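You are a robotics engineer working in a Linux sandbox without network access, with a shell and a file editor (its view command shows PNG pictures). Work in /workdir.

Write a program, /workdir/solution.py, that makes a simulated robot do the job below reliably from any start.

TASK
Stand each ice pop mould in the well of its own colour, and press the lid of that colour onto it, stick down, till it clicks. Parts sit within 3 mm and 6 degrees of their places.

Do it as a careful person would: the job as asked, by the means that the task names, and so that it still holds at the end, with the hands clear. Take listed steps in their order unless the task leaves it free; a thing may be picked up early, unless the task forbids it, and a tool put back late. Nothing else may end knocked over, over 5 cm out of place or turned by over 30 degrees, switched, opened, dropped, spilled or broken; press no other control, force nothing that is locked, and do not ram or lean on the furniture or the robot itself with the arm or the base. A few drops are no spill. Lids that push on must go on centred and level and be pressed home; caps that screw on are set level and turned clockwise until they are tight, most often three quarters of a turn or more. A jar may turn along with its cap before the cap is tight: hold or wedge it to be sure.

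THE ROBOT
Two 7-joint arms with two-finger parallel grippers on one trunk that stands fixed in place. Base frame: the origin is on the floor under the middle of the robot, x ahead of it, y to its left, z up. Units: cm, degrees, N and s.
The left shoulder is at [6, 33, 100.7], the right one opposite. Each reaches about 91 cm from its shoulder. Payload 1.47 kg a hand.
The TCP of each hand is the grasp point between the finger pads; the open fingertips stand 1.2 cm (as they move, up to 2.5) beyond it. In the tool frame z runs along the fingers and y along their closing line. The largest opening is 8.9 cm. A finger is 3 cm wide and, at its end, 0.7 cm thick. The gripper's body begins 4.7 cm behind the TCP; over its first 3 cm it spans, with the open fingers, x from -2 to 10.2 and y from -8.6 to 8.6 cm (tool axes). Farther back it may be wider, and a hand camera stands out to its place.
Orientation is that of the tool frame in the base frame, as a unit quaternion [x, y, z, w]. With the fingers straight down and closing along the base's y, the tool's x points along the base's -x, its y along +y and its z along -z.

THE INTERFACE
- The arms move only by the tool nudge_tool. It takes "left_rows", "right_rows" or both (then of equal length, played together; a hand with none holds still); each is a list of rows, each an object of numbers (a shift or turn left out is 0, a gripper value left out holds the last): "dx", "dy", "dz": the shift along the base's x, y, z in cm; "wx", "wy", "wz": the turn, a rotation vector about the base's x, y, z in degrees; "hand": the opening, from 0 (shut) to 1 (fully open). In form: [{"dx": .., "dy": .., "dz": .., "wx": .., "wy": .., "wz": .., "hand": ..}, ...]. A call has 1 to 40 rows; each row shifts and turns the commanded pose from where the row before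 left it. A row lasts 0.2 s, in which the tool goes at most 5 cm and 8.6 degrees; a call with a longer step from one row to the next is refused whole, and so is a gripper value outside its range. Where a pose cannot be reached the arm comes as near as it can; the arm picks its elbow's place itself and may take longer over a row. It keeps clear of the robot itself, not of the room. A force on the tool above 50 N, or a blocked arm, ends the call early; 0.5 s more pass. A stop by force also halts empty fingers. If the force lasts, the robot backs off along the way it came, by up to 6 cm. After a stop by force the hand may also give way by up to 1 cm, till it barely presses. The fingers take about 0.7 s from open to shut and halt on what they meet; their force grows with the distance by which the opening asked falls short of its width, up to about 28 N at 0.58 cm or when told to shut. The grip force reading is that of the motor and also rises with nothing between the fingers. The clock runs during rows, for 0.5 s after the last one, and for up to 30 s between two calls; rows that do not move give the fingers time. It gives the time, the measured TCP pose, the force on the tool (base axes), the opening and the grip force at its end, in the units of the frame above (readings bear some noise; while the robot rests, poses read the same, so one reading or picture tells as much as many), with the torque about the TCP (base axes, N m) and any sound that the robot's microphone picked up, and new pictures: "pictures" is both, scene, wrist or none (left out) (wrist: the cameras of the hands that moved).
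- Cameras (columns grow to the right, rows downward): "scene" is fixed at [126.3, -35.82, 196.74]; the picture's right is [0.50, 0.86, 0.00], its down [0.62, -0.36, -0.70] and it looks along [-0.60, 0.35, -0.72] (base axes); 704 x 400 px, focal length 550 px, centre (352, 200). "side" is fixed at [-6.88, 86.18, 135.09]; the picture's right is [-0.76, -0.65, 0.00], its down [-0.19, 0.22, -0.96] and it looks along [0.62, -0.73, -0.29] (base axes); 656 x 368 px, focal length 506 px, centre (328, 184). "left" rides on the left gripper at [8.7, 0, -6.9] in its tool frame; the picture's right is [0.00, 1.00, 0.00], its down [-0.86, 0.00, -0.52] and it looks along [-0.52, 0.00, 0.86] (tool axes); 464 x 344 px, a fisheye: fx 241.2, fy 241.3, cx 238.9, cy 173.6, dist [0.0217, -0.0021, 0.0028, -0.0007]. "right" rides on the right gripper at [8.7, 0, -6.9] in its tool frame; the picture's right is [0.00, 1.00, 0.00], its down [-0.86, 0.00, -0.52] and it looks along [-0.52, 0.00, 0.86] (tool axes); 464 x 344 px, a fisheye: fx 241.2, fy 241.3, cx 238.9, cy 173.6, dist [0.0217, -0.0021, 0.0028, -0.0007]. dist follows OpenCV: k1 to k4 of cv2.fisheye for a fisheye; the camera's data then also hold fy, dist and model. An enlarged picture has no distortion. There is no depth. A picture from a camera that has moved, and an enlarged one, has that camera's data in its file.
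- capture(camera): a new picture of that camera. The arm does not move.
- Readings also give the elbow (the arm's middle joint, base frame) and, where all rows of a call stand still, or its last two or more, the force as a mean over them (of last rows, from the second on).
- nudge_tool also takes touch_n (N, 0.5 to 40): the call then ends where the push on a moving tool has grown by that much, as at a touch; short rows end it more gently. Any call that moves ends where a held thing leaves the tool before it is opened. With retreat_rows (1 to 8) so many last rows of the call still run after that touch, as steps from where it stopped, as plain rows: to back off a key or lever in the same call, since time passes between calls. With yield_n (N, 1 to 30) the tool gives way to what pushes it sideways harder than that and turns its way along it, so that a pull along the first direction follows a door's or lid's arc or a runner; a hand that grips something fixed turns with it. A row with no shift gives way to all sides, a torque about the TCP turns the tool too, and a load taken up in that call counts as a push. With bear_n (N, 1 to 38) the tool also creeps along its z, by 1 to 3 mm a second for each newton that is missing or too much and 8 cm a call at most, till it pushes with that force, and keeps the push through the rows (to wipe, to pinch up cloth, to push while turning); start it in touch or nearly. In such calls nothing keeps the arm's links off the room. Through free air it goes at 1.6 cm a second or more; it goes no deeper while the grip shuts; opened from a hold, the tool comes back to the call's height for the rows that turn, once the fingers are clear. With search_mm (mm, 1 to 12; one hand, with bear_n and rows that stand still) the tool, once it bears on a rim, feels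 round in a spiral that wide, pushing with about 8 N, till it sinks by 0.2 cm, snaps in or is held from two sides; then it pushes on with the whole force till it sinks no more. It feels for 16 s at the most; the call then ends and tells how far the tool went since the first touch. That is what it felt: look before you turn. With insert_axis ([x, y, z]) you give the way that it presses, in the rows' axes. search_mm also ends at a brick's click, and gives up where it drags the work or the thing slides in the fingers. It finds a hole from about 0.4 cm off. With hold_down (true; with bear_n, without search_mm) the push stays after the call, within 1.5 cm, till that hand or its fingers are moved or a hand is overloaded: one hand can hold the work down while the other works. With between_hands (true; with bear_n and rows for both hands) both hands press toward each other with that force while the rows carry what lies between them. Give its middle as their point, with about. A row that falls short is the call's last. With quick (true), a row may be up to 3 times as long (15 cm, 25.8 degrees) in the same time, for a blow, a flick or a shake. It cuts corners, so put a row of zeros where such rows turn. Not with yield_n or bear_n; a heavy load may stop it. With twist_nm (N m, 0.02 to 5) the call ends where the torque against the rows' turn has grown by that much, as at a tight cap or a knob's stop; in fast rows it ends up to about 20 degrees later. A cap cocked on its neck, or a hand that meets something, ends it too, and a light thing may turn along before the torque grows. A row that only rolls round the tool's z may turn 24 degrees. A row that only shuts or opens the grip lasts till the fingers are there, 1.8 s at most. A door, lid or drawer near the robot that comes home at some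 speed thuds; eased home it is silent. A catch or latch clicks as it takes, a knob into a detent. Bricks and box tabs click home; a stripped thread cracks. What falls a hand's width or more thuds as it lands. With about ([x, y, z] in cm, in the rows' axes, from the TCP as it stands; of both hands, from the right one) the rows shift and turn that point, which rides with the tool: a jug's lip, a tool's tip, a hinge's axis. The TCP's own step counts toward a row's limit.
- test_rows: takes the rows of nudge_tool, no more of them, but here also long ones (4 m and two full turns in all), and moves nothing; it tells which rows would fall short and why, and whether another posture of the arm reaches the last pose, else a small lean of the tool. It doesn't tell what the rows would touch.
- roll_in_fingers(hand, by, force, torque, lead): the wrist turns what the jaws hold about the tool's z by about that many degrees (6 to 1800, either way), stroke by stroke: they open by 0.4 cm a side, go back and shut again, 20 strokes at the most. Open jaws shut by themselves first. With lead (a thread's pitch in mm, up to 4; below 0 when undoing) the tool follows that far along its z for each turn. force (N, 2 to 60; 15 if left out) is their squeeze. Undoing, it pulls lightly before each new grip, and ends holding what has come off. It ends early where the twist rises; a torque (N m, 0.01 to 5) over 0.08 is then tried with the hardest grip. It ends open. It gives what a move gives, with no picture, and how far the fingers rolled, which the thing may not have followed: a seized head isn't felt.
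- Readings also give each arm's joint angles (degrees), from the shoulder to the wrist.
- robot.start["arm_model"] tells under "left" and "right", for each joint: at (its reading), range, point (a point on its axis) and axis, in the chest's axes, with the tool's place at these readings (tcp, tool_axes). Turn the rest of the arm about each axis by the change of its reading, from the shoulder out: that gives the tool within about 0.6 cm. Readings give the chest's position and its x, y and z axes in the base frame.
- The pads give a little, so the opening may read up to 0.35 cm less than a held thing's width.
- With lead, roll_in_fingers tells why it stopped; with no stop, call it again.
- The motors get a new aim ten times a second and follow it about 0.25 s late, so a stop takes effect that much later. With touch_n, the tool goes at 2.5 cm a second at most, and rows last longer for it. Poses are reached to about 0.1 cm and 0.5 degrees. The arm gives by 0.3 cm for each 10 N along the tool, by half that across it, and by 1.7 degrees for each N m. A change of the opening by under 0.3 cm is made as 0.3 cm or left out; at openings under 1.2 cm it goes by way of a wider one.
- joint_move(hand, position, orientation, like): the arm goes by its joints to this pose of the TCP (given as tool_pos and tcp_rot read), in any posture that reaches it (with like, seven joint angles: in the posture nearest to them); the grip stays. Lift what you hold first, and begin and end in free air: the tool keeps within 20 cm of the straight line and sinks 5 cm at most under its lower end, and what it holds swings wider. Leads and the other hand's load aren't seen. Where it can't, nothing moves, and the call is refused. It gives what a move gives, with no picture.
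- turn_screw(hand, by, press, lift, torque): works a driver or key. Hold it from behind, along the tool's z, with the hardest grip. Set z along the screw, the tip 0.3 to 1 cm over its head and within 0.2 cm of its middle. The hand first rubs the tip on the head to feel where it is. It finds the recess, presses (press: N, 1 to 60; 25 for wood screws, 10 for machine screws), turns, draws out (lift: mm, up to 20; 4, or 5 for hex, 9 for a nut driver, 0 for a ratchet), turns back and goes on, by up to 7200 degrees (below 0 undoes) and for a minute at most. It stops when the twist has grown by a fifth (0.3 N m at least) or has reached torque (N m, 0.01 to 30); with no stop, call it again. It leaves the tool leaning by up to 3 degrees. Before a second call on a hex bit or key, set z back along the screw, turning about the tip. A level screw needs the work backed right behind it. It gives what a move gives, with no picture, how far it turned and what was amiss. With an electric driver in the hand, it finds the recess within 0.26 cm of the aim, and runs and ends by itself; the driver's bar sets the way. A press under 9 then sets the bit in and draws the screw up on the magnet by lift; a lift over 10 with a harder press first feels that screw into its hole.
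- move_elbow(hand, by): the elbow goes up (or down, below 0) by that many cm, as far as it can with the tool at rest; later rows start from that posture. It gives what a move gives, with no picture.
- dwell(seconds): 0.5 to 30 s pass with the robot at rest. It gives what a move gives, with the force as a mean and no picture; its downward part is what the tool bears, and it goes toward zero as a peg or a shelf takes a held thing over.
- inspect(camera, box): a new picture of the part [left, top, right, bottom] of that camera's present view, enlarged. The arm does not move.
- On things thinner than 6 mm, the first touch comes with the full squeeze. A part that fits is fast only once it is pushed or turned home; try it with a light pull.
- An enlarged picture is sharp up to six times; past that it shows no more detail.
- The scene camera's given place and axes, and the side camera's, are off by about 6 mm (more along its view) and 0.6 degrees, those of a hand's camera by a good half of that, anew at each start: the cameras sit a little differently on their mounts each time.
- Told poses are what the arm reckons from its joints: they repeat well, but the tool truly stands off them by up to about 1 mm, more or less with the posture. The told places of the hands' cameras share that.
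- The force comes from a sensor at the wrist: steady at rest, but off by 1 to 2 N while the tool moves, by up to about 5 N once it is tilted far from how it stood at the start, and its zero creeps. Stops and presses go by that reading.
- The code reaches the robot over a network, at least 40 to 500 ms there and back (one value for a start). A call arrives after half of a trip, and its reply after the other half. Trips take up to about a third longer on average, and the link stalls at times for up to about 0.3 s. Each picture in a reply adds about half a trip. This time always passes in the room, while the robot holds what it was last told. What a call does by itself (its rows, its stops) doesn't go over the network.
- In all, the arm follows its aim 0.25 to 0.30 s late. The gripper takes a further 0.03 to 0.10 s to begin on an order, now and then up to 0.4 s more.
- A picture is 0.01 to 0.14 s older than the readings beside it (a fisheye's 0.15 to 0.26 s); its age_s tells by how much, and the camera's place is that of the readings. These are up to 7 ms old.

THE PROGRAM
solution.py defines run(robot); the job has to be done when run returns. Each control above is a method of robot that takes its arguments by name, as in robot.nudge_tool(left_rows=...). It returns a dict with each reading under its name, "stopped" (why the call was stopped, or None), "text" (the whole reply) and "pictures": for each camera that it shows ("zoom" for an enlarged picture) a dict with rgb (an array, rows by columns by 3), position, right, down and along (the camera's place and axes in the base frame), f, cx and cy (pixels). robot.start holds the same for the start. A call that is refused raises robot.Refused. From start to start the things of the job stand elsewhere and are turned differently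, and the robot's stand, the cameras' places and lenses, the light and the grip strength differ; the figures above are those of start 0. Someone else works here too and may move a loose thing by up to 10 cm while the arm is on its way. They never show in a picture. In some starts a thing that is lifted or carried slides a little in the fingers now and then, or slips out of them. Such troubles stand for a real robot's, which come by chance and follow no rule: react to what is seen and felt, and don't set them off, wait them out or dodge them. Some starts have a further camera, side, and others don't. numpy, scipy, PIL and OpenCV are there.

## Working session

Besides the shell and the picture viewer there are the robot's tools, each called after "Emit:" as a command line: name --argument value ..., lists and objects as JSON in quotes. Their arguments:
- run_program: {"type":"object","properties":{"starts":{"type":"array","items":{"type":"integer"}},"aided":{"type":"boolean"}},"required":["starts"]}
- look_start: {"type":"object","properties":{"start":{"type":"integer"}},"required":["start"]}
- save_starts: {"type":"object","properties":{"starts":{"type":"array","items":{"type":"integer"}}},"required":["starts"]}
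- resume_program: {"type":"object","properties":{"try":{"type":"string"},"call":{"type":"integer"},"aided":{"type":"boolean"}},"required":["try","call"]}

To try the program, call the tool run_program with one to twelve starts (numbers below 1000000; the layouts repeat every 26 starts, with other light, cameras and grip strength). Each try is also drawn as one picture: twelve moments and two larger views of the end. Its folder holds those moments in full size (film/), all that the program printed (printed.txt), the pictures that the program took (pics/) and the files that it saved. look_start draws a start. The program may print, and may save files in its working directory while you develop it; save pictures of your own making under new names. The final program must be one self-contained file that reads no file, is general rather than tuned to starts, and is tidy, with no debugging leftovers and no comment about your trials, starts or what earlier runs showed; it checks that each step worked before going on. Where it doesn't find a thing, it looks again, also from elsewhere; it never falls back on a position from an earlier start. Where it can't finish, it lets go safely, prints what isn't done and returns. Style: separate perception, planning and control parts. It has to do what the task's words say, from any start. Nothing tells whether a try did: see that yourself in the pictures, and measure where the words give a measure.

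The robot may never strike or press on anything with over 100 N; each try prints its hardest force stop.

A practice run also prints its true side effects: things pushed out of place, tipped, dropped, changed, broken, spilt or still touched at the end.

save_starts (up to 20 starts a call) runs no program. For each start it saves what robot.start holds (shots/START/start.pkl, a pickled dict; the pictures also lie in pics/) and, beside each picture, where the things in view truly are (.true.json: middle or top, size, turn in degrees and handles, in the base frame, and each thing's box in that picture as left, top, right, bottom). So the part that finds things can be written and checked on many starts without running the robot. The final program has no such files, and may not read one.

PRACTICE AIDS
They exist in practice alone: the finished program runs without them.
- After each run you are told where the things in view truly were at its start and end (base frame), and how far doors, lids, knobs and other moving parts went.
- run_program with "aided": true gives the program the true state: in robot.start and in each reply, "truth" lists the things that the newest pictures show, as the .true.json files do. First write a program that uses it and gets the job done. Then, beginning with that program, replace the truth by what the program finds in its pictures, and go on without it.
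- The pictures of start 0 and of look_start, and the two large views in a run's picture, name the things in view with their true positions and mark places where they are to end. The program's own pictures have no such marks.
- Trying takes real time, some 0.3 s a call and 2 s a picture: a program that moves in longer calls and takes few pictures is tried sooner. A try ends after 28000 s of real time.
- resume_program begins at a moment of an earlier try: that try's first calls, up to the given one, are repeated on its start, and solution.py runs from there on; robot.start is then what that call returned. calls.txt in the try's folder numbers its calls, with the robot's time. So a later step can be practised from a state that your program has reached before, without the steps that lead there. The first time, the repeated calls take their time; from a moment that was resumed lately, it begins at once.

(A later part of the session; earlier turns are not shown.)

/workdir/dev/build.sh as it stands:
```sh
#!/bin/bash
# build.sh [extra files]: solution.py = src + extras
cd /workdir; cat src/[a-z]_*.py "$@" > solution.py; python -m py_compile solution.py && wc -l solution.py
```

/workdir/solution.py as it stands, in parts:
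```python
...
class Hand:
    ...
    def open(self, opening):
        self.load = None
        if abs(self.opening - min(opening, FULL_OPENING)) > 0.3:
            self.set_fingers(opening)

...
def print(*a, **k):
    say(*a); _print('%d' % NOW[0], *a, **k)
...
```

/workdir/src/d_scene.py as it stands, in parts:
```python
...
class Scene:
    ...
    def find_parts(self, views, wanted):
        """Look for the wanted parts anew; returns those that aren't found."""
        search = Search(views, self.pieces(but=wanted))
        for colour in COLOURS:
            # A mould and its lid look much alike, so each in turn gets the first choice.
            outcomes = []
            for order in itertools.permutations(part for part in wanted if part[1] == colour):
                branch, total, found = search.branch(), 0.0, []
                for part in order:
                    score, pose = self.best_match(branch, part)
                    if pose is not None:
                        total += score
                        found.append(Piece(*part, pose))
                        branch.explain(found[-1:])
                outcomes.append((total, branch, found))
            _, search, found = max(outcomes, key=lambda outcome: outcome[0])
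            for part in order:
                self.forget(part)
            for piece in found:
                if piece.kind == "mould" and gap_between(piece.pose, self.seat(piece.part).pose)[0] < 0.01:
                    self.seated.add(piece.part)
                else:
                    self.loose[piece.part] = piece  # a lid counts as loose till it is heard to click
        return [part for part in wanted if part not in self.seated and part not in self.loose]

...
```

```bash
cd /workdir; cat src/i_job.py
```

```text
# =============================================================================
# Control: the job
# =============================================================================

class Job:
    # The effort that the job may take, one part, and one hold of a part; a step counts 1 and a setback 4.
    JOB_EFFORT, EFFORT, HOLD_EFFORT = 200, 64, 16
    PROBES = 12  # how often a lid is set on its mould's rim before the hand looks again
    NUDGES = ((0, 0), (0.3, 0), (-0.3, 0), (0, 0.25), (0, -0.25), (0.6, 0), (-0.6, 0))  # along and across the pads
    # Where the camera looks over the table from (x, y in the top's frame), and where it looks again if need be.
    LOOKOUTS = (((50, 34), (50, 16), (50, -2), (50, -18), (48, -34)),
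                ((62, 42), (38, 45), (62, 18), (62, -18), (38, -48), (62, -45)))

    def __init__(self, robot):
        self.hands = [Hand(robot, side) for side in HANDS]
        self.refused = robot.Refused
        self.scene = Scene([hand.arm.shoulder for hand in self.hands])
        self.planner = Planner(self.scene, self.hands)
        self.efforts = Counter()
        self.effort_at_pick = 0
        self.other_facings = itertools.cycle((60, -60, 0))  # where to look next while the rack isn't found

    @property
    def holder(self):
        return next((hand for hand in self.hands if hand.load is not None), None)

    # ---- moving ----

    def travel(self, hand, pose, posture):
        if max(gap_between(hand.pose, pose)) < 0.8:
            return
        stops = self.planner.route(hand, pose, posture)
        if stops is None and hand.pose[2, 3] < self.scene.table + 20:
            hand.move([shift(z=self.scene.table + 22 - hand.pose[2, 3]) @ hand.pose])
            stops = self.planner.route(hand, pose, posture)
        if stops is None:
            raise Setback(f"the {hand.side} hand has no clear way")
        hand.travel(stops)

    def park(self, hand):
        self.travel(hand, *hand.arm.parked)

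    def go_alone(self, hand, pose, posture):
        self.park(self.planner.other(hand))
        self.travel(hand, pose, posture)

    # ---- looking ----

    def face(self, facing):
        self.scene.facing = facing
        for hand in self.hands:
            hand.arm.parked = hand.arm.parking(facing)

    def look_around(self, lookouts):
        views, top = [], self.scene.top
        for x, y in lookouts:
            hand = self.holder or self.hands[int(apply(top, (x, y, 0))[1] < 0)]
            eyes = [(x, y, 38), (x - 8, y, 36)] + [(x + 5, 0.6 * y, 38)] * (hand is self.holder)
            options = self.planner.viewpoints(hand, apply(top, eyes), apply(top, (max(x, 58), y, 0)))
            if options:
                self.go_alone(hand, *options[0][1:])
                views.append((hand, hand.look(screens=solids_of(hand.carried()))))
        return views

    def calibrate(self, hand):
        views = []
        for stop in self.planner.calibration_stops(hand):
            self.go_alone(hand, *stop)
            views.append(hand.look(self.scene.rack_corners()))
        if not views:  # the rack is beyond this arm, so its camera needn't be so exact
            hand.mount = np.eye(4)
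            return
        rough = Search(views).polish(WELLS, self.scene.rack, np.diag([0.4, 0.4, 0.3, 0, 0, 2])[[0, 1, 2, 5]])
        mount, rack, share = calibrate(views, rough, [])
        if share < FAINT:
            raise Setback(f"the {hand.side} camera's views of the rack don't agree")
        hand.mount, self.scene.rack = mount, rack

    def survey(self, thorough):
        """Find the rack and all parts; the first time also the table's facing and the cameras' mounts."""
        scene, first = self.scene, self.scene.zone is None
        views, missing = [], None
        for lookouts in [sum(self.LOOKOUTS, ())] if thorough else self.LOOKOUTS:
            views += self.look_around(lookouts)
            if not scene.find_rack([view for _, view in views]):
                continue
            if first and abs(bearing(scene.rack[:, 3]) - scene.facing) > RACK_ASIDE:
                self.face(bearing(scene.rack[:, 3]))
                views += self.look_around(lookouts)
            for hand in self.hands[::-1]:
                if hand.mount is None:
                    self.calibrate(hand)
            for hand, view in views:
                view.pose = view.told @ hand.mount
            wanted = [part for part in self.undone() if self.holder is None or part != self.holder.load.part]
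            missing = scene.find_parts([view for _, view in views], wanted)
            if first:
                self.face(scene.strip_facing())
            if not missing:
                break
        if missing is None:
            if first:
                self.face(next(self.other_facings))
            raise Missing("the rack is not to be seen")
        if first:
            scene.mark_zone()

    def check_surroundings(self, hand):
        for kind, colour in self.scene.gone(hand.look(screens=solids_of(hand.carried()))):
            self.scene.forget((kind, colour))
            raise Missing(f"the {colour} {kind} is no longer where it was")

    def check_load(self, holder, viewer):
        """Measure with the viewer's camera how the held part sits in the holder's fingers."""
        screens = [] if viewer is holder else hand_screens(holder.pose, holder.opening)
        guess, others = holder.load, self.scene.pieces()
        for widen in (False, True):
            if widen:
                guess = find_load(viewer.look(screens=screens), holder.pose, guess, others)
            view = viewer.look(guess.moved(holder.pose).corners(), screens)
            load = measure_load(view, holder.pose, guess, others)
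            if load is not None:
                holder.load = load
                return
        raise Setback(f"the {guess.colour} {guess.kind} isn't seen in the fingers as it should be")

    def check_seated(self, hand, part):
        """The measured pose of a part that should be in its place."""
        piece = self.scene.seat(part)
        outline = piece.corners() if part[0] == "lid" else apply(piece.pose, piece.solids[0].upper)
        pose = self.scene.measure_seated(hand.look(outline), part, hand.carried())
        if pose is None:
            if part[0] == "mould":  # a lid that has clicked can't have come off
                self.scene.forget(part)
            raise Missing(f"the {part[1]} {part[0]} isn't seen in its place")
        return pose

    def check_place(self, hand, part):
        """Measure the pose at which the part will first touch its place."""
        if part[0] == "lid":
            return self.check_seated(hand, ("mould", part[1])) @ shift(z=MOULD_HEIGHT + LID_TOUCH) @ turn(x=180)
        if not self.scene.measure_rack(hand.look(self.scene.rack_corners()), hand.carried()):
            raise Missing("the rack isn't seen where it was")
        return self.scene.seat(part).pose

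    # ---- to the work and back ----

    def arrive(self, hand, visit):
        self.go_alone(hand, visit.gate, visit.posture)
        self.check_surroundings(hand)
        if hand.load is not None:
            self.check_load(hand, hand)

    @staticmethod
    def approach(hand, visit, work, opening=None):
        """Go to just over the corrected work pose; returns False if that needs a new plan."""
        distance, angle = gap_between(visit.work, work)
        above = shift(*visit.above[:3, 3] - visit.work[:3, 3]) @ work
        if distance > 1.2 or angle > 12 or not np.isfinite(hand.arm.solve([above, work], leeway=0.2)[1]).all():
            return False
        way_in = [] if hand.way_out else [above, above]
        hand.way_out = [above, visit.gate] if gap_between(above, visit.gate)[0] > 2 else [above]
        hand.move(way_in + [shift(z=visit.near) @ work], opening)
        return True

    def bring(self, hand, visit, goal):
        """Bring the load to just over the goal. Returns the tool's pose for the goal, or None for a new plan."""
        for _ in range(3):
            work = goal @ inverse(hand.load.pose)
            if not self.approach(hand, visit, work):
                break
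            view = hand.look(hand.carried()[0].corners())
            slid = slid_load(view, hand.pose, hand.load, self.scene.pieces())
            if slid is None:
                return work
            hand.load = slid
        return None

    @staticmethod
    def take(hand, work, part, grasp):
        hand.open(grasp.width + PICK_PLAY)
        if hand.feel(work) > 0.3:
            raise Setback(f"the fingers met something on their way to the {part[1]} {part[0]}")
        hand.grip(load_of(part, grasp), grasp.width)

    @staticmethod
    def lower(hand, work, beyond):
        """Lower the load to the work pose, or till it touches up to so far beyond it."""
        height = hand.feel(shift(z=-beyond) @ work) - beyond
        if height > 0.6:
            raise Setback(f"the {hand.load.colour} {hand.load.kind} met something {height:.1f} cm too high")

    def stand_in(self, hand, work):
        """Lower the mould into its well; where it meets the well's rim, try a little to the sides."""
        across = np.r_[unit(work[:2, 1]), 0]
        along, rim = np.cross(across, [0, 0, 1]), WELL_HEIGHT - PLATE_HEIGHT
        for x, y in self.NUDGES:
            spot = shift(*x * along + y * across) @ work
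            if x or y:
                hand.glide([shift(z=0.7) @ hand.pose, shift(z=rim + 0.5) @ spot], 1.5)
            height = hand.feel(shift(z=-0.5) @ spot) - 0.5
            if height < 0.6:
                return
            if abs(height - rim) > 0.9:
                break
        raise Setback(f"the {hand.load.colour} mould met something {height:.1f} cm too high")

    def press_on(self, hand, work):
        """Set the lid on lightly here and there till it drops over its mould's rim, then press it home."""
        lid, depth = work @ hand.load.pose, CAP_LIP - LID_TOUCH
        axis, lift = lid[:3, 2], shift(*-2.2 * depth * lid[:3, 2])
        self.lower(hand, lift @ work, 0.0)
        zero, search, spot = (hand.force, hand.torque), RimSearch(), work
        hand.clicked, on_rim = False, 0.4 * depth  # a lid that stays higher than this is on the rim
        for _ in range(self.PROBES):
            hand.set_on(spot, 6 * axis)
            lip = apply(hand.measured @ hand.load.pose, [0, 0, CAP_LIP])
            place = apply(inverse(lid), lip)
            height = CAP_LIP - place[2]
            if hand.clicked or height < on_rim:
                hand.press_till_click(axis, zero)
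                break
            if height > on_rim + 1.2 * depth:  # the earlier, lower spots were not on the rim
                search = RimSearch()
            on_rim = max(on_rim, height - 0.6 * depth)
            search.missed(place[:2], hand.contact(lip, zero) @ lid[:3, :2])
            last, spot = spot, shift(*lid[:3, :2] @ search.aim) @ work
            hand.glide([lift @ last, lift @ spot], 1.5)
        if not hand.clicked:
            raise Setback(f"the {hand.load.colour} lid didn't click")

    # ---- the steps ----

    def reach_for(self, part, hand, grasp, visit, opening):
        """Go to just over the loose part. Returns the tool's pose for the grasp, or None for a new plan."""
        self.arrive(hand, visit)
        if hand.opening < opening - 1.0:  # narrower fingers might hide the part
            hand.open(opening)
        if not self.scene.measure_loose(hand.look(self.scene.loose[part].corners()), part):
            raise Missing(f"the {part[1]} {part[0]} isn't seen where it was")
        work = self.scene.loose[part].pose @ grasp.pose
        return work if self.approach(hand, visit, work, opening) else None

    def pick(self, part, hand, grasp, visit):
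        work = self.reach_for(part, hand, grasp, visit, grasp.width + PICK_PLAY)
        if work is not None:
            self.take(hand, work, part, grasp)
            self.scene.forget(part)
            self.effort_at_pick = self.efforts[part]
            hand.way_out = self.planner.way_from_edge(hand) or hand.way_out
            hand.back_out()

    def drag(self, part, hand, grasp, visit, way):
        work = self.reach_for(part, hand, grasp, visit, 0.0)
        if work is not None:
            hand.open(0.0)
            if not 0 < hand.feel(shift(z=-1.0) @ work) < 1.8:
                raise Setback(f"the fingertips didn't come down on the {part[1]} {part[0]}")
            hand.set_on(hand.measured, np.array([0, 0, -5.0]))
            caught = hand.glide([shift(*way) @ hand.pose], 0.5, touch_n=10.0)
            hand.way_out = [shift(z=DRAG_LIFT) @ hand.pose]
            if caught:
                raise Setback(f"the {part[1]} {part[0]} caught on something")
            self.scene.loose[part] = self.scene.loose[part].moved(shift(*way))
            hand.back_out()
            self.check_surroundings(hand)

    def pass_over(self, plan):
        giver, grasp = self.holder, plan.grasp
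        taker = self.planner.other(giver)
        self.go_alone(giver, plan.gate, plan.posture)
        self.travel(taker, plan.taker_gate, plan.taker_posture)
        self.check_load(giver, taker)
        work = giver.carried()[0].pose @ grasp.pose
        distance, angle = gap_between(work @ shift(z=-HANDOVER_BACK), plan.taker_gate)
        if distance > 3 or angle > 12:
            return
        taker.way_out = [work @ shift(z=-HANDOVER_BACK)]
        taker.move([work @ shift(z=-4.2)], grasp.width + PICK_PLAY)
        self.take(taker, work, giver.load.part, grasp)
        taker.way_out, giver.way_out = [], [giver.pose @ shift(z=-HANDOVER_BACK)]
        giver.open(giver.opening + PICK_PLAY)
        giver.back_out()
        self.park(giver)

    def leave(self, hand):
        """Let go of the load on the table."""
        piece = hand.load.moved(hand.measured)
        self.scene.loose[piece.part] = piece
        hand.open(hand.opening + PICK_PLAY)
        hand.back_out()

    def put_down(self, visit):
        hand = self.holder
        goal = visit.work @ hand.load.pose
        self.arrive(hand, visit)
        work = self.bring(hand, visit, goal)
        if work is not None:
            self.lower(hand, work, 0.3)
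            self.leave(hand)

    def release(self, hand):
        """Be rid of the load on a free spot, going by touch alone."""
        visit = self.planner.release_visit(hand)
        if visit is None:
            raise Setback("there is no free spot on the table")
        self.go_alone(hand, visit.gate, visit.posture)
        self.approach(hand, visit, visit.work)
        hand.feel(shift(z=-0.5) @ visit.work)
        self.leave(hand)

    def seat(self, visit):
        hand, scene = self.holder, self.scene
        part = hand.load.part
        within = inverse(scene.seat(part).pose) @ visit.work @ hand.load.pose  # one way round or the other
        self.arrive(hand, visit)
        work = self.bring(hand, visit, self.check_place(hand, part) @ within)
        if work is None:
            return
        if part[0] == "mould":
            self.stand_in(hand, work)
        else:
            self.press_on(hand, work)
        hand.open(hand.opening + RELEASE_PLAY)
        scene.seated.add(part)
        self.planner.unlucky.clear()
        hand.back_out()
        self.check_seated(hand, part)

    def advance(self, part, plan, relay):
        try:
            if plan is None:
                self.release(self.holder)
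            elif isinstance(plan, Fetch):
                self.pick(part, plan.hand, plan.grasp, plan.visit)
            elif isinstance(plan, Drag):
                self.drag(part, *plan)
            elif isinstance(plan, Handover):
                self.pass_over(plan)
            elif relay:
                self.put_down(plan)
            else:
                self.seat(plan)
        except Setback:
            if plan is not None and part not in self.scene.seated:
                self.planner.blame(plan)
            raise

    # ---- the whole job ----

    def undone(self):
        return [part for part in PARTS if part not in self.scene.seated]

    def ready(self, part):
        return self.efforts[part] < self.EFFORT and (part[0] == "mould" or ("mould", part[1]) in self.scene.seated)

    def turn(self, part):
        """Moulds go before lids, and a part that gives trouble waits for the others.

        One that has fallen by the rack goes first, as there is less room there with each part.
        """
        if self.scene.lies_by_rack(part) and self.efforts[part] < 20:
            return -1
        return self.efforts[part] // 5 + 1.5 * (part[0] == "lid")

    def next_step(self):
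        """The next step, or None. A step without a plan puts the held part away."""
        if self.holder is not None:
            part = self.holder.load.part
            hopeful = self.ready(part) and self.efforts[part] < self.effort_at_pick + self.HOLD_EFFORT
            return hopeful and self.planner.next_step([part]) or Step(part, None, True)
        parts = [part for part in self.undone() if part in self.scene.loose and self.ready(part)]
        parts.sort(key=lambda part: (self.turn(part), self.scene.exposure(np.eye(4), self.scene.loose[part])))
        groups = [list(group) for _, group in itertools.groupby(parts, self.turn)]
        steps = (self.planner.next_step(group) or next(filter(None, map(self.planner.make_room, group)), None)
                 for group in groups)
        return next(filter(None, steps), None)

    def run(self):
        """Work till all is done or nothing more can be; returns the parts that are not in place."""
        setbacks, known, stuck = 0, False, 0
        while self.undone() and stuck < 2 and sum(self.efforts.values()) < self.JOB_EFFORT:
            step, undone = None, len(self.undone())
            try:
                for hand in self.hands:
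                    hand.back_out()
                if not known:
                    self.survey(thorough=stuck > 0 or setbacks > 2)
                step = self.next_step()
                known, stuck = step is not None, 0 if step else stuck + 1
                if step is None:
                    self.planner.unlucky.clear()
                else:
                    self.efforts[step.part] += 1
                    self.advance(*step)
            except (Setback, self.refused) as setback:
                print(f"Setback: {setback}.")
                self.efforts[step and step.part] += 4
                setbacks += 1
                known = known and self.holder is not None and not isinstance(setback, Missing)
            if len(self.undone()) < undone:
                setbacks = 0
        for hand in self.hands:
            with contextlib.suppress(Setback, self.refused):
                hand.back_out()
                if hand.load is not None:
                    self.release(hand)
                self.park(hand)
        return self.undone()


def run(robot):
    undone = Job(robot).run()
    print("Not done: " + ", ".join(f"{colour} {kind}" for kind, colour in undone) if undone else "All done.")
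```

```bash
cd /workdir; grep -n "PLATE_HEIGHT *=\|PLATE_HEIGHT,.*=" src/*.py | head; sed -i 's/gap_between(piece.pose, self.seat(piece.part).pose)\[0\] < 0.01:/gap_between(piece.pose, self.seat(piece.part).pose)[0] < 1.0:/' src/d_scene.py; grep -n "self.seat(piece.part).pose)\[0\]" src/d_scene.py; cp -r src bak/src14; dev/build.sh; cp solution.py bak/solution_src14.py; grep -n "print(\|open(\"\|pickle\|imwrite" solution.py; head -30 solution.py
```

```text
src/a_geometry.py:151:PLATE_HEIGHT, WELL_HEIGHT, WELL_PITCH = 1.03, 4.16, 4.4
164:                if piece.kind == "mould" and gap_between(piece.pose, self.seat(piece.part).pose)[0] < 1.0:
2126 solution.py
810:    def footprint(self):
816:        return min(angles, key=lambda angle: np.ptp(self.footprint() @ turn(z=angle)[:2, 0]))
819:        self.zone = cv2.convexHull(self.footprint().astype(np.float32))
2109:                print(f"Setback: {setback}.")
2126:    print("Not done: " + ", ".join(f"{colour} {kind}" for kind, colour in undone) if undone else "All done.")
"""Stand five ice pop moulds in their wells and press their lids on.

The lids stand on their handles, so each is taken by its stick with one hand and
passed to the other, which holds the handle and brings it stick down.

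Units are cm, degrees and N. Poses are 4 x 4 matrices in the robot's base frame.
"""
import contextlib
import copy
import itertools
import re
import time
from collections import Counter, namedtuple

import cv2
import numpy as np
from scipy.spatial.transform import Rotation


# =============================================================================
# Geometry
# =============================================================================

def shift(x=0.0, y=0.0, z=0.0):
    pose = np.eye(4)
    pose[:3, 3] = x, y, z
    return pose


def turn(x=0.0, y=0.0, z=0.0):
```

```bash
cd /workdir; sed -i 's/gap_between(piece.pose, self.seat(piece.part).pose)\[0\] < 1.0:/gap_between(piece.pose, self.seat(piece.part).pose)[0] < 1.5:/' src/d_scene.py; grep -n "self.seat(piece.part).pose)\[0\]" src/d_scene.py; rm -rf bak/src14; cp -r src bak/src14; dev/build.sh; cp solution.py bak/solution_src14.py; diff -r bak/src13 src
```

```text
164:                if piece.kind == "mould" and gap_between(piece.pose, self.seat(piece.part).pose)[0] < 1.5:
2126 solution.py
diff -r bak/src13/d_scene.py src/d_scene.py
164c164
<                 if piece.kind == "mould" and gap_between(piece.pose, self.seat(piece.part).pose)[0] < 0.01:
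---
>                 if piece.kind == "mould" and gap_between(piece.pose, self.seat(piece.part).pose)[0] < 1.5:
```

Emit:
run_program --starts '[130,131,132,133,134,135,136,137,138,139,140,176]'

```text
start 130: the program ran to its end; ended at 620 s after 325 calls; force stops 0; side effects: none; picture: runs/030_start130/film.png
truly, at the start (base frame, cm): 
truly, at the end (base frame, cm): ice pop stand middle [52.7, 5.9, 92.1], turned -94.0 degrees; ice pop mould middle [53.2, 14.7, 95.2], turned -94.0 degrees; ice pop mould middle [53.0, 10.3, 95.2], turned 86.0 degrees; ice pop mould middle [52.6, 6.0, 95.2], turned 86.0 degrees; ice pop mould middle [52.3, 1.5, 95.2], turned 86.0 degrees; ice pop mould middle [52.0, -2.9, 95.2], turned 86.0 degrees; ice pop lid middle [53.2, 14.7, 98.1], turned 86.0 degrees; ice pop lid middle [53.0, 10.3, 98.1], turned -94.0 degrees; ice pop lid middle [52.6, 6.0, 98.1], turned -93.0 degrees; ice pop lid middle [52.3, 1.5, 98.1], turned -94.0 degrees; ice pop lid middle [52.0, -2.9, 98.1], turned 86.0 degrees; peppercorn cup middle [73.5, -53.0, 91.5], turned -180.0 degrees
Setback: the red lid isn't seen in its place.
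Setback: the pink lid slipped out of the right hand.
All done.

start 131: the program ran to its end; ended at 597 s after 338 calls; force stops 0; side effects: none; picture: runs/030_start131/film.png
truly, at the start (base frame, cm): 
truly, at the end (base frame, cm): ice pop stand middle [46.5, -11.7, 92.1], turned 111.0 degrees; ice pop mould middle [49.5, -19.9, 95.2], turned 111.0 degrees; ice pop mould middle [48.0, -15.8, 95.2], turned -70.0 degrees; ice pop mould middle [46.5, -11.7, 95.2], turned 111.0 degrees; ice pop mould middle [44.8, -7.6, 95.2], turned 111.0 degrees; ice pop mould middle [43.3, -3.4, 95.2], turned -69.0 degrees; ice pop lid middle [49.5, -19.9, 98.1], turned -69.0 degrees; ice pop lid middle [48.1, -15.8, 98.1], turned -70.0 degrees; ice pop lid middle [46.5, -11.7, 98.1], turned -69.0 degrees; ice pop lid middle [44.8, -7.6, 98.1], turned -70.0 degrees; ice pop lid middle [43.3, -3.4, 98.1], turned -69.0 degrees; walnut middle [70.1, -36.4, 91.2], turned 116.0 degrees; walnut middle [70.0, -32.5, 91.4], turned 125.0 degrees
Setback: the blue lid slipped out of the right hand.
All done.

start 132: the program ran to its end; ended at 641 s after 349 calls; force stops 0; side effects: none; picture: runs/030_start132/film.png
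truly, at the start (base frame, cm): 
truly, at the end (base frame, cm): ice pop stand middle [64.0, 4.4, 92.1], turned 31.0 degrees; ice pop mould middle [56.5, -0.1, 95.2], turned 31.0 degrees; ice pop mould middle [60.3, 2.2, 95.2], turned -151.0 degrees; ice pop mould middle [64.0, 4.5, 95.2], turned 31.0 degrees; ice pop mould middle [67.8, 6.7, 95.2], turned -150.0 degrees; ice pop mould middle [71.5, 9.0, 95.2], turned -149.0 degrees; ice pop lid middle [56.5, -0.1, 98.1], turned -149.0 degrees; ice pop lid middle [60.3, 2.2, 98.1], turned -151.0 degrees; ice pop lid middle [64.0, 4.5, 98.1], turned 30.0 degrees; ice pop lid middle [67.8, 6.7, 98.1], turned 29.0 degrees; ice pop lid middle [71.5, 9.0, 98.1], turned 31.0 degrees
Setback: the pink mould slipped out of the left hand.
All done.

start 133: the program ran to its end; ended at 531 s after 291 calls; force stops 0; side effects: none; picture: runs/030_start133/film.png
truly, at the start (base frame, cm): 
truly, at the end (base frame, cm): ice pop stand middle [55.7, 7.0, 92.1], turned -99.0 degrees; ice pop mould middle [57.2, 15.6, 95.2], turned 81.0 degrees; ice pop mould middle [56.4, 11.3, 95.2], turned -99.0 degrees; ice pop mould middle [55.8, 7.0, 95.2], turned 81.0 degrees; ice pop mould middle [55.0, 2.6, 95.2], turned -99.0 degrees; ice pop mould middle [54.2, -1.7, 95.2], turned -99.0 degrees; ice pop lid middle [57.2, 15.6, 98.1], turned -98.0 degrees; ice pop lid middle [56.4, 11.3, 98.1], turned 81.0 degrees; ice pop lid middle [55.8, 7.0, 98.1], turned 81.0 degrees; ice pop lid middle [55.0, 2.6, 98.1], turned -98.0 degrees; ice pop lid middle [54.2, -1.7, 98.1], turned -99.0 degrees
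All done.

start 134: the program ran to its end; ended at 591 s after 316 calls; force stops 0; side effects: none; picture: runs/030_start134/film.png
truly, at the start (base frame, cm): 
truly, at the end (base frame, cm): ice pop stand middle [52.4, 1.1, 92.1], turned -106.0 degrees; ice pop mould middle [54.8, 9.5, 95.2], turned -106.0 degrees; ice pop mould middle [53.7, 5.2, 95.2], turned -107.0 degrees; ice pop mould middle [52.4, 1.1, 95.2], turned -107.0 degrees; ice pop mould middle [51.1, -3.1, 95.2], turned 74.0 degrees; ice pop mould middle [49.9, -7.3, 95.2], turned 74.0 degrees; ice pop lid middle [54.8, 9.5, 98.1], turned -107.0 degrees; ice pop lid middle [53.7, 5.2, 98.1], turned 73.0 degrees; ice pop lid middle [52.4, 1.1, 98.1], turned -107.0 degrees; ice pop lid middle [51.1, -3.1, 98.1], turned -106.0 degrees; ice pop lid middle [49.9, -7.3, 98.1], turned -106.0 degrees
Setback: the blue lid slipped out of the right hand.
All done.

start 135: the program ran to its end; ended at 594 s after 315 calls; force stops 0; side effects: none; picture: runs/030_start135/film.png
truly, at the start (base frame, cm): 
truly, at the end (base frame, cm): ice pop stand middle [58.7, -16.5, 92.1], turned 180.0 degrees; ice pop mould middle [67.6, -16.6, 95.2], turned 180.0 degrees; ice pop mould middle [63.1, -16.4, 95.2], turned 179.0 degrees; ice pop mould middle [58.8, -16.4, 95.2], turned 180.0 degrees; ice pop mould middle [54.3, -16.5, 95.2], turned 180.0 degrees; ice pop mould middle [49.9, -16.4, 95.2], turned -180.0 degrees; ice pop lid middle [67.5, -16.6, 98.1], turned 180.0 degrees; ice pop lid middle [63.1, -16.4, 98.1], turned -1.0 degrees; ice pop lid middle [58.8, -16.4, 98.1], turned 180.0 degrees; ice pop lid middle [54.3, -16.5, 98.1], turned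 -180.0 degrees; ice pop lid middle [49.9, -16.4, 98.1], turned -180.0 degrees
All done.

start 136: the program ran to its end; ended at 614 s after 330 calls; force stops 0; side effects: none; picture: runs/030_start136/film.png
truly, at the start (base frame, cm): 
truly, at the end (base frame, cm): ice pop stand middle [52.8, 3.4, 92.1], turned 117.0 degrees; ice pop mould middle [56.7, -4.5, 95.2], turned 116.0 degrees; ice pop mould middle [54.8, -0.5, 95.2], turned -64.0 degrees; ice pop mould middle [52.7, 3.4, 95.2], turned -62.0 degrees; ice pop mould middle [50.8, 7.2, 95.2], turned 117.0 degrees; ice pop mould middle [48.8, 11.2, 95.2], turned -63.0 degrees; ice pop lid middle [56.7, -4.5, 98.1], turned 116.0 degrees; ice pop lid middle [54.8, -0.5, 98.1], turned 116.0 degrees; ice pop lid middle [52.7, 3.4, 98.1], turned -61.0 degrees; ice pop lid middle [50.8, 7.2, 98.1], turned -63.0 degrees; ice pop lid middle [48.8, 11.2, 98.1], turned 117.0 degrees
Setback: the fingers shut to 3.1 cm on the green lid.
Setback: the fingers shut to 3.2 cm on the blue lid.
All done.

start 137: the program ran to its end; ended at 622 s after 302 calls; force stops 0; side effects: none; picture: runs/030_start137/film.png
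truly, at the start (base frame, cm): 
truly, at the end (base frame, cm): ice pop stand middle [56.0, -12.3, 92.1], turned -102.0 degrees; ice pop mould middle [57.8, -3.7, 95.2], turned -102.0 degrees; ice pop mould middle [56.9, -8.0, 95.2], turned 78.0 degrees; ice pop mould middle [55.9, -12.3, 95.2], turned -102.0 degrees; ice pop mould middle [55.0, -16.6, 95.2], turned 78.0 degrees; ice pop mould middle [54.2, -21.0, 95.2], turned 79.0 degrees; ice pop lid middle [57.8, -3.7, 98.1], turned -102.0 degrees; ice pop lid middle [56.9, -8.0, 98.1], turned 78.0 degrees; ice pop lid middle [55.9, -12.3, 98.1], turned -101.0 degrees; ice pop lid middle [55.0, -16.6, 98.1], turned -101.0 degrees; ice pop lid middle [54.2, -21.0, 98.1], turned 79.0 degrees
All done.

start 138: the program ran to its end; ended at 790 s after 405 calls; force stops 0; side effects: none; picture: runs/030_start138/film.png
truly, at the start (base frame, cm): 
truly, at the end (base frame, cm): ice pop stand middle [62.6, -2.0, 92.1], turned 52.0 degrees; ice pop mould middle [57.2, -8.9, 95.2], turned 52.0 degrees; ice pop mould middle [59.8, -5.4, 95.2], turned -129.0 degrees; ice pop mould middle [62.5, -2.0, 95.2], turned -128.0 degrees; ice pop mould middle [65.3, 1.4, 95.2], turned 52.0 degrees; ice pop mould middle [68.0, 4.9, 95.2], turned -128.0 degrees; ice pop lid middle [57.2, -8.9, 98.1], turned 51.0 degrees; ice pop lid middle [59.8, -5.4, 98.1], turned 51.0 degrees; ice pop lid middle [62.5, -2.0, 98.1], turned 51.0 degrees; ice pop lid middle [65.3, 1.4, 98.1], turned 52.0 degrees; ice pop lid middle [68.0, 4.9, 98.1], turned -128.0 degrees
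Setback: the blue mould slipped out of the left hand.
Setback: the blue lid slipped out of the right hand.
Setback: the pink lid slipped out of the right hand.
Setback: the pink lid slipped out of the right hand.
All done.

start 139: the program ran to its end; ended at 689 s after 319 calls; force stops 0; side effects: none; picture: runs/030_start139/film.png
truly, at the start (base frame, cm): 
truly, at the end (base frame, cm): ice pop stand middle [68.6, -1.7, 92.1], turned -108.0 degrees; ice pop mould middle [71.3, 6.6, 95.2], turned -109.0 degrees; ice pop mould middle [69.9, 2.5, 95.2], turned -108.0 degrees; ice pop mould middle [68.6, -1.6, 95.2], turned -108.0 degrees; ice pop mould middle [67.2, -5.9, 95.2], turned -108.0 degrees; ice pop mould middle [65.8, -10.1, 95.2], turned -108.0 degrees; ice pop lid middle [71.3, 6.6, 98.1], turned 71.0 degrees; ice pop lid middle [69.9, 2.5, 98.1], turned 72.0 degrees; ice pop lid middle [68.6, -1.6, 98.1], turned 72.0 degrees; ice pop lid middle [67.2, -5.9, 98.1], turned 72.0 degrees; ice pop lid middle [65.8, -10.1, 98.1], turned 71.0 degrees
Setback: the blue mould slipped out of the left hand.
All done.

start 140: the program ran to its end; ended at 539 s after 295 calls; force stops 0; side effects: none; picture: runs/030_start140/film.png
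truly, at the start (base frame, cm): 
truly, at the end (base frame, cm): ice pop stand middle [57.8, -1.8, 92.1], turned 29.0 degrees; ice pop mould middle [50.1, -6.0, 95.2], turned 29.0 degrees; ice pop mould middle [54.0, -3.9, 95.2], turned -150.0 degrees; ice pop mould middle [57.8, -1.8, 95.2], turned 29.0 degrees; ice pop mould middle [61.6, 0.4, 95.2], turned 29.0 degrees; ice pop mould middle [65.5, 2.5, 95.2], turned 29.0 degrees; ice pop lid middle [50.1, -6.0, 98.1], turned 29.0 degrees; ice pop lid middle [54.0, -3.9, 98.1], turned 29.0 degrees; ice pop lid middle [57.8, -1.8, 98.1], turned 30.0 degrees; ice pop lid middle [61.6, 0.4, 98.1], turned 29.0 degrees; ice pop lid middle [65.5, 2.5, 98.1], turned 28.0 degrees
All done.

start 176: the program ran to its end; ended at 559 s after 297 calls; force stops 0; side effects: none; picture: runs/030_start176/film.png
truly, at the start (base frame, cm): 
truly, at the end (base frame, cm): ice pop stand middle [31.6, 36.0, 92.1], turned -33.0 degrees; ice pop mould middle [24.3, 40.8, 95.2], turned 148.0 degrees; ice pop mould middle [27.9, 38.4, 95.2], turned -33.0 degrees; ice pop mould middle [31.6, 36.0, 95.2], turned 147.0 degrees; ice pop mould middle [35.4, 33.6, 95.2], turned -33.0 degrees; ice pop mould middle [39.0, 31.2, 95.2], turned -33.0 degrees; ice pop lid middle [24.3, 40.8, 98.1], turned -32.0 degrees; ice pop lid middle [27.9, 38.4, 98.1], turned -33.0 degrees; ice pop lid middle [31.6, 36.0, 98.1], turned -33.0 degrees; ice pop lid middle [35.4, 33.6, 98.1], turned 147.0 degrees; ice pop lid middle [39.0, 31.2, 98.1], turned -33.0 degrees; juice glass middle [37.5, 65.8, 94.5], turned 135.0 degrees; orange half middle [47.4, 53.0, 91.8], turned 135.0 degrees
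All done.
```

```bash
cd /workdir; cmp solution.py bak/solution_src14.py && echo same; ls runs/030_start138 runs/030_start138/film
```

```text
same
runs/030_start138:
calls.txt
film
film.png
pics
printed.txt
solution.py

runs/030_start138/film:
00_0s.png
01_24s.png
02_56s.png
03_104s.png
04_137s.png
05_175s.png
06_253s.png
07_319s.png
08_401s.png
09_499s.png
10_651s.png
11_790s.png
```

View /workdir/runs/030_start138/film.png

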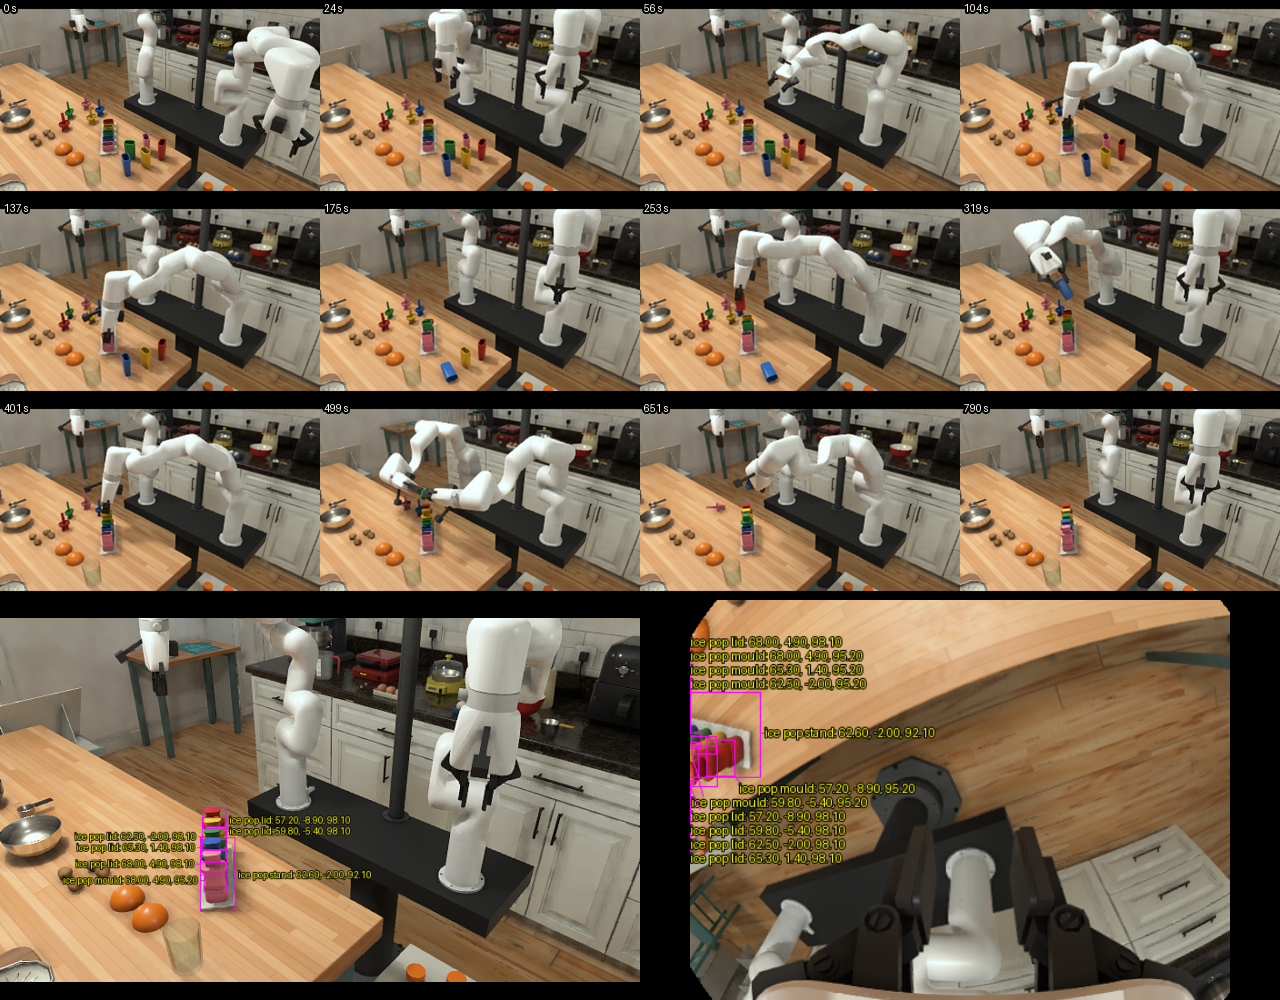

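```bash
cd /workdir; ls runs/030_start130/pics | tail -6; python - <<'E'
import glob, cv2, numpy as np
from PIL import Image
for d in sorted(glob.glob('runs/030_start*')):
    f=sorted(glob.glob(d+'/film/*.png'))[-1]
    print(d,f,Image.open(f).size)
tiles=[]
for d in sorted(glob.glob('runs/030_start*')):
    f=sorted(glob.glob(d+'/film/*.png'))[-1]
    im=cv2.imread(f)
    im=cv2.resize(im,(660,375))
    cv2.putText(im,d[-3:],(5,20),0,0.7,(0,255,255),2)
    tiles.append(im)
cv2.imwrite('tmp/end030.png',np.vstack([np.hstack(tiles[i:i+3]) for i in range(0,12,3)]))
E
grep -n -i "start [0-9]\|trial\|debug\|TODO\|truth\|earlier run" solution.py; awk 'length>120' solution.py | wc -l
```

```text
352_zoom.json
352_zoom.png
355_zoom.json
355_zoom.png
367_zoom.json
367_zoom.png
runs/030_start130 runs/030_start130/film/11_620s.png (640, 400)
runs/030_start131 runs/030_start131/film/11_597s.png (640, 400)
runs/030_start132 runs/030_start132/film/11_641s.png (640, 400)
runs/030_start133 runs/030_start133/film/11_531s.png (640, 400)
runs/030_start134 runs/030_start134/film/11_591s.png (640, 400)
runs/030_start135 runs/030_start135/film/11_594s.png (640, 400)
runs/030_start136 runs/030_start136/film/11_614s.png (640, 400)
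runs/030_start137 runs/030_start137/film/11_622s.png (640, 400)
runs/030_start138 runs/030_start138/film/11_790s.png (640, 400)
runs/030_start139 runs/030_start139/film/11_689s.png (640, 400)
runs/030_start140 runs/030_start140/film/11_539s.png (640, 400)
runs/030_start176 runs/030_start176/film/11_559s.png (640, 400)
424:                    trial = nudged(pose, step)
425:                    score = self.cover(placed(body, trial))[0]
427:                        best, pose = score, trial
480:            pose = self.polish(resting, max(turned, key=lambda trial: self.match(resting, trial).score), steps)
604:        def misses(trial):
605:            body_pose, camera_poses = poses_of(trial)
909:               key=lambda trial: search.cover([load.moved(trial)])[0])
0
```

View /workdir/tmp/end030.png

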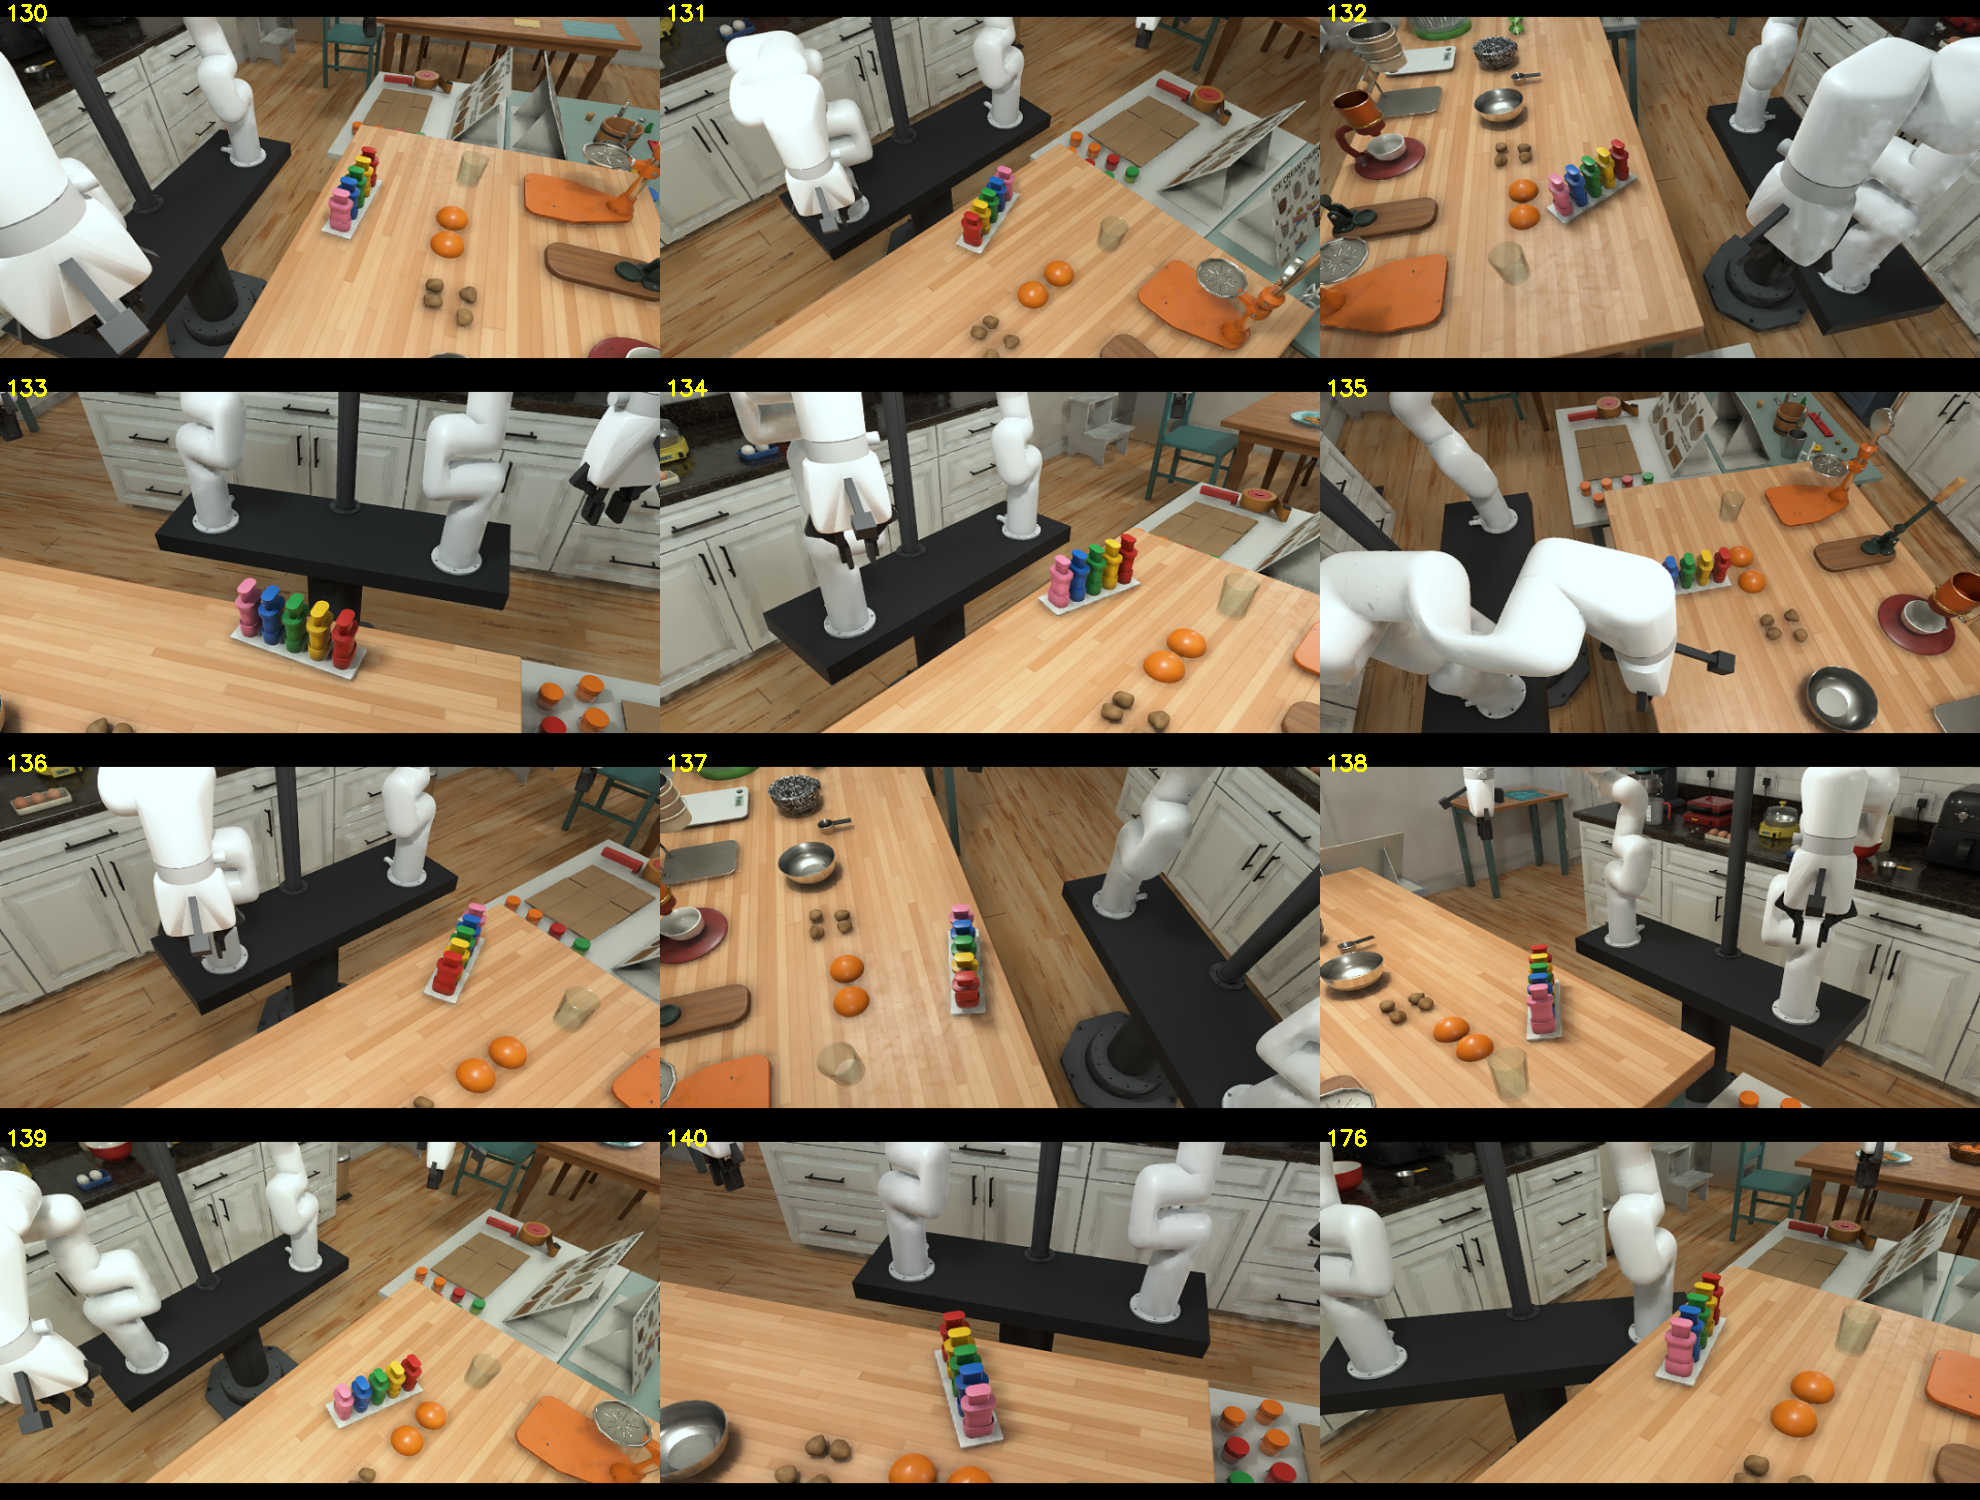

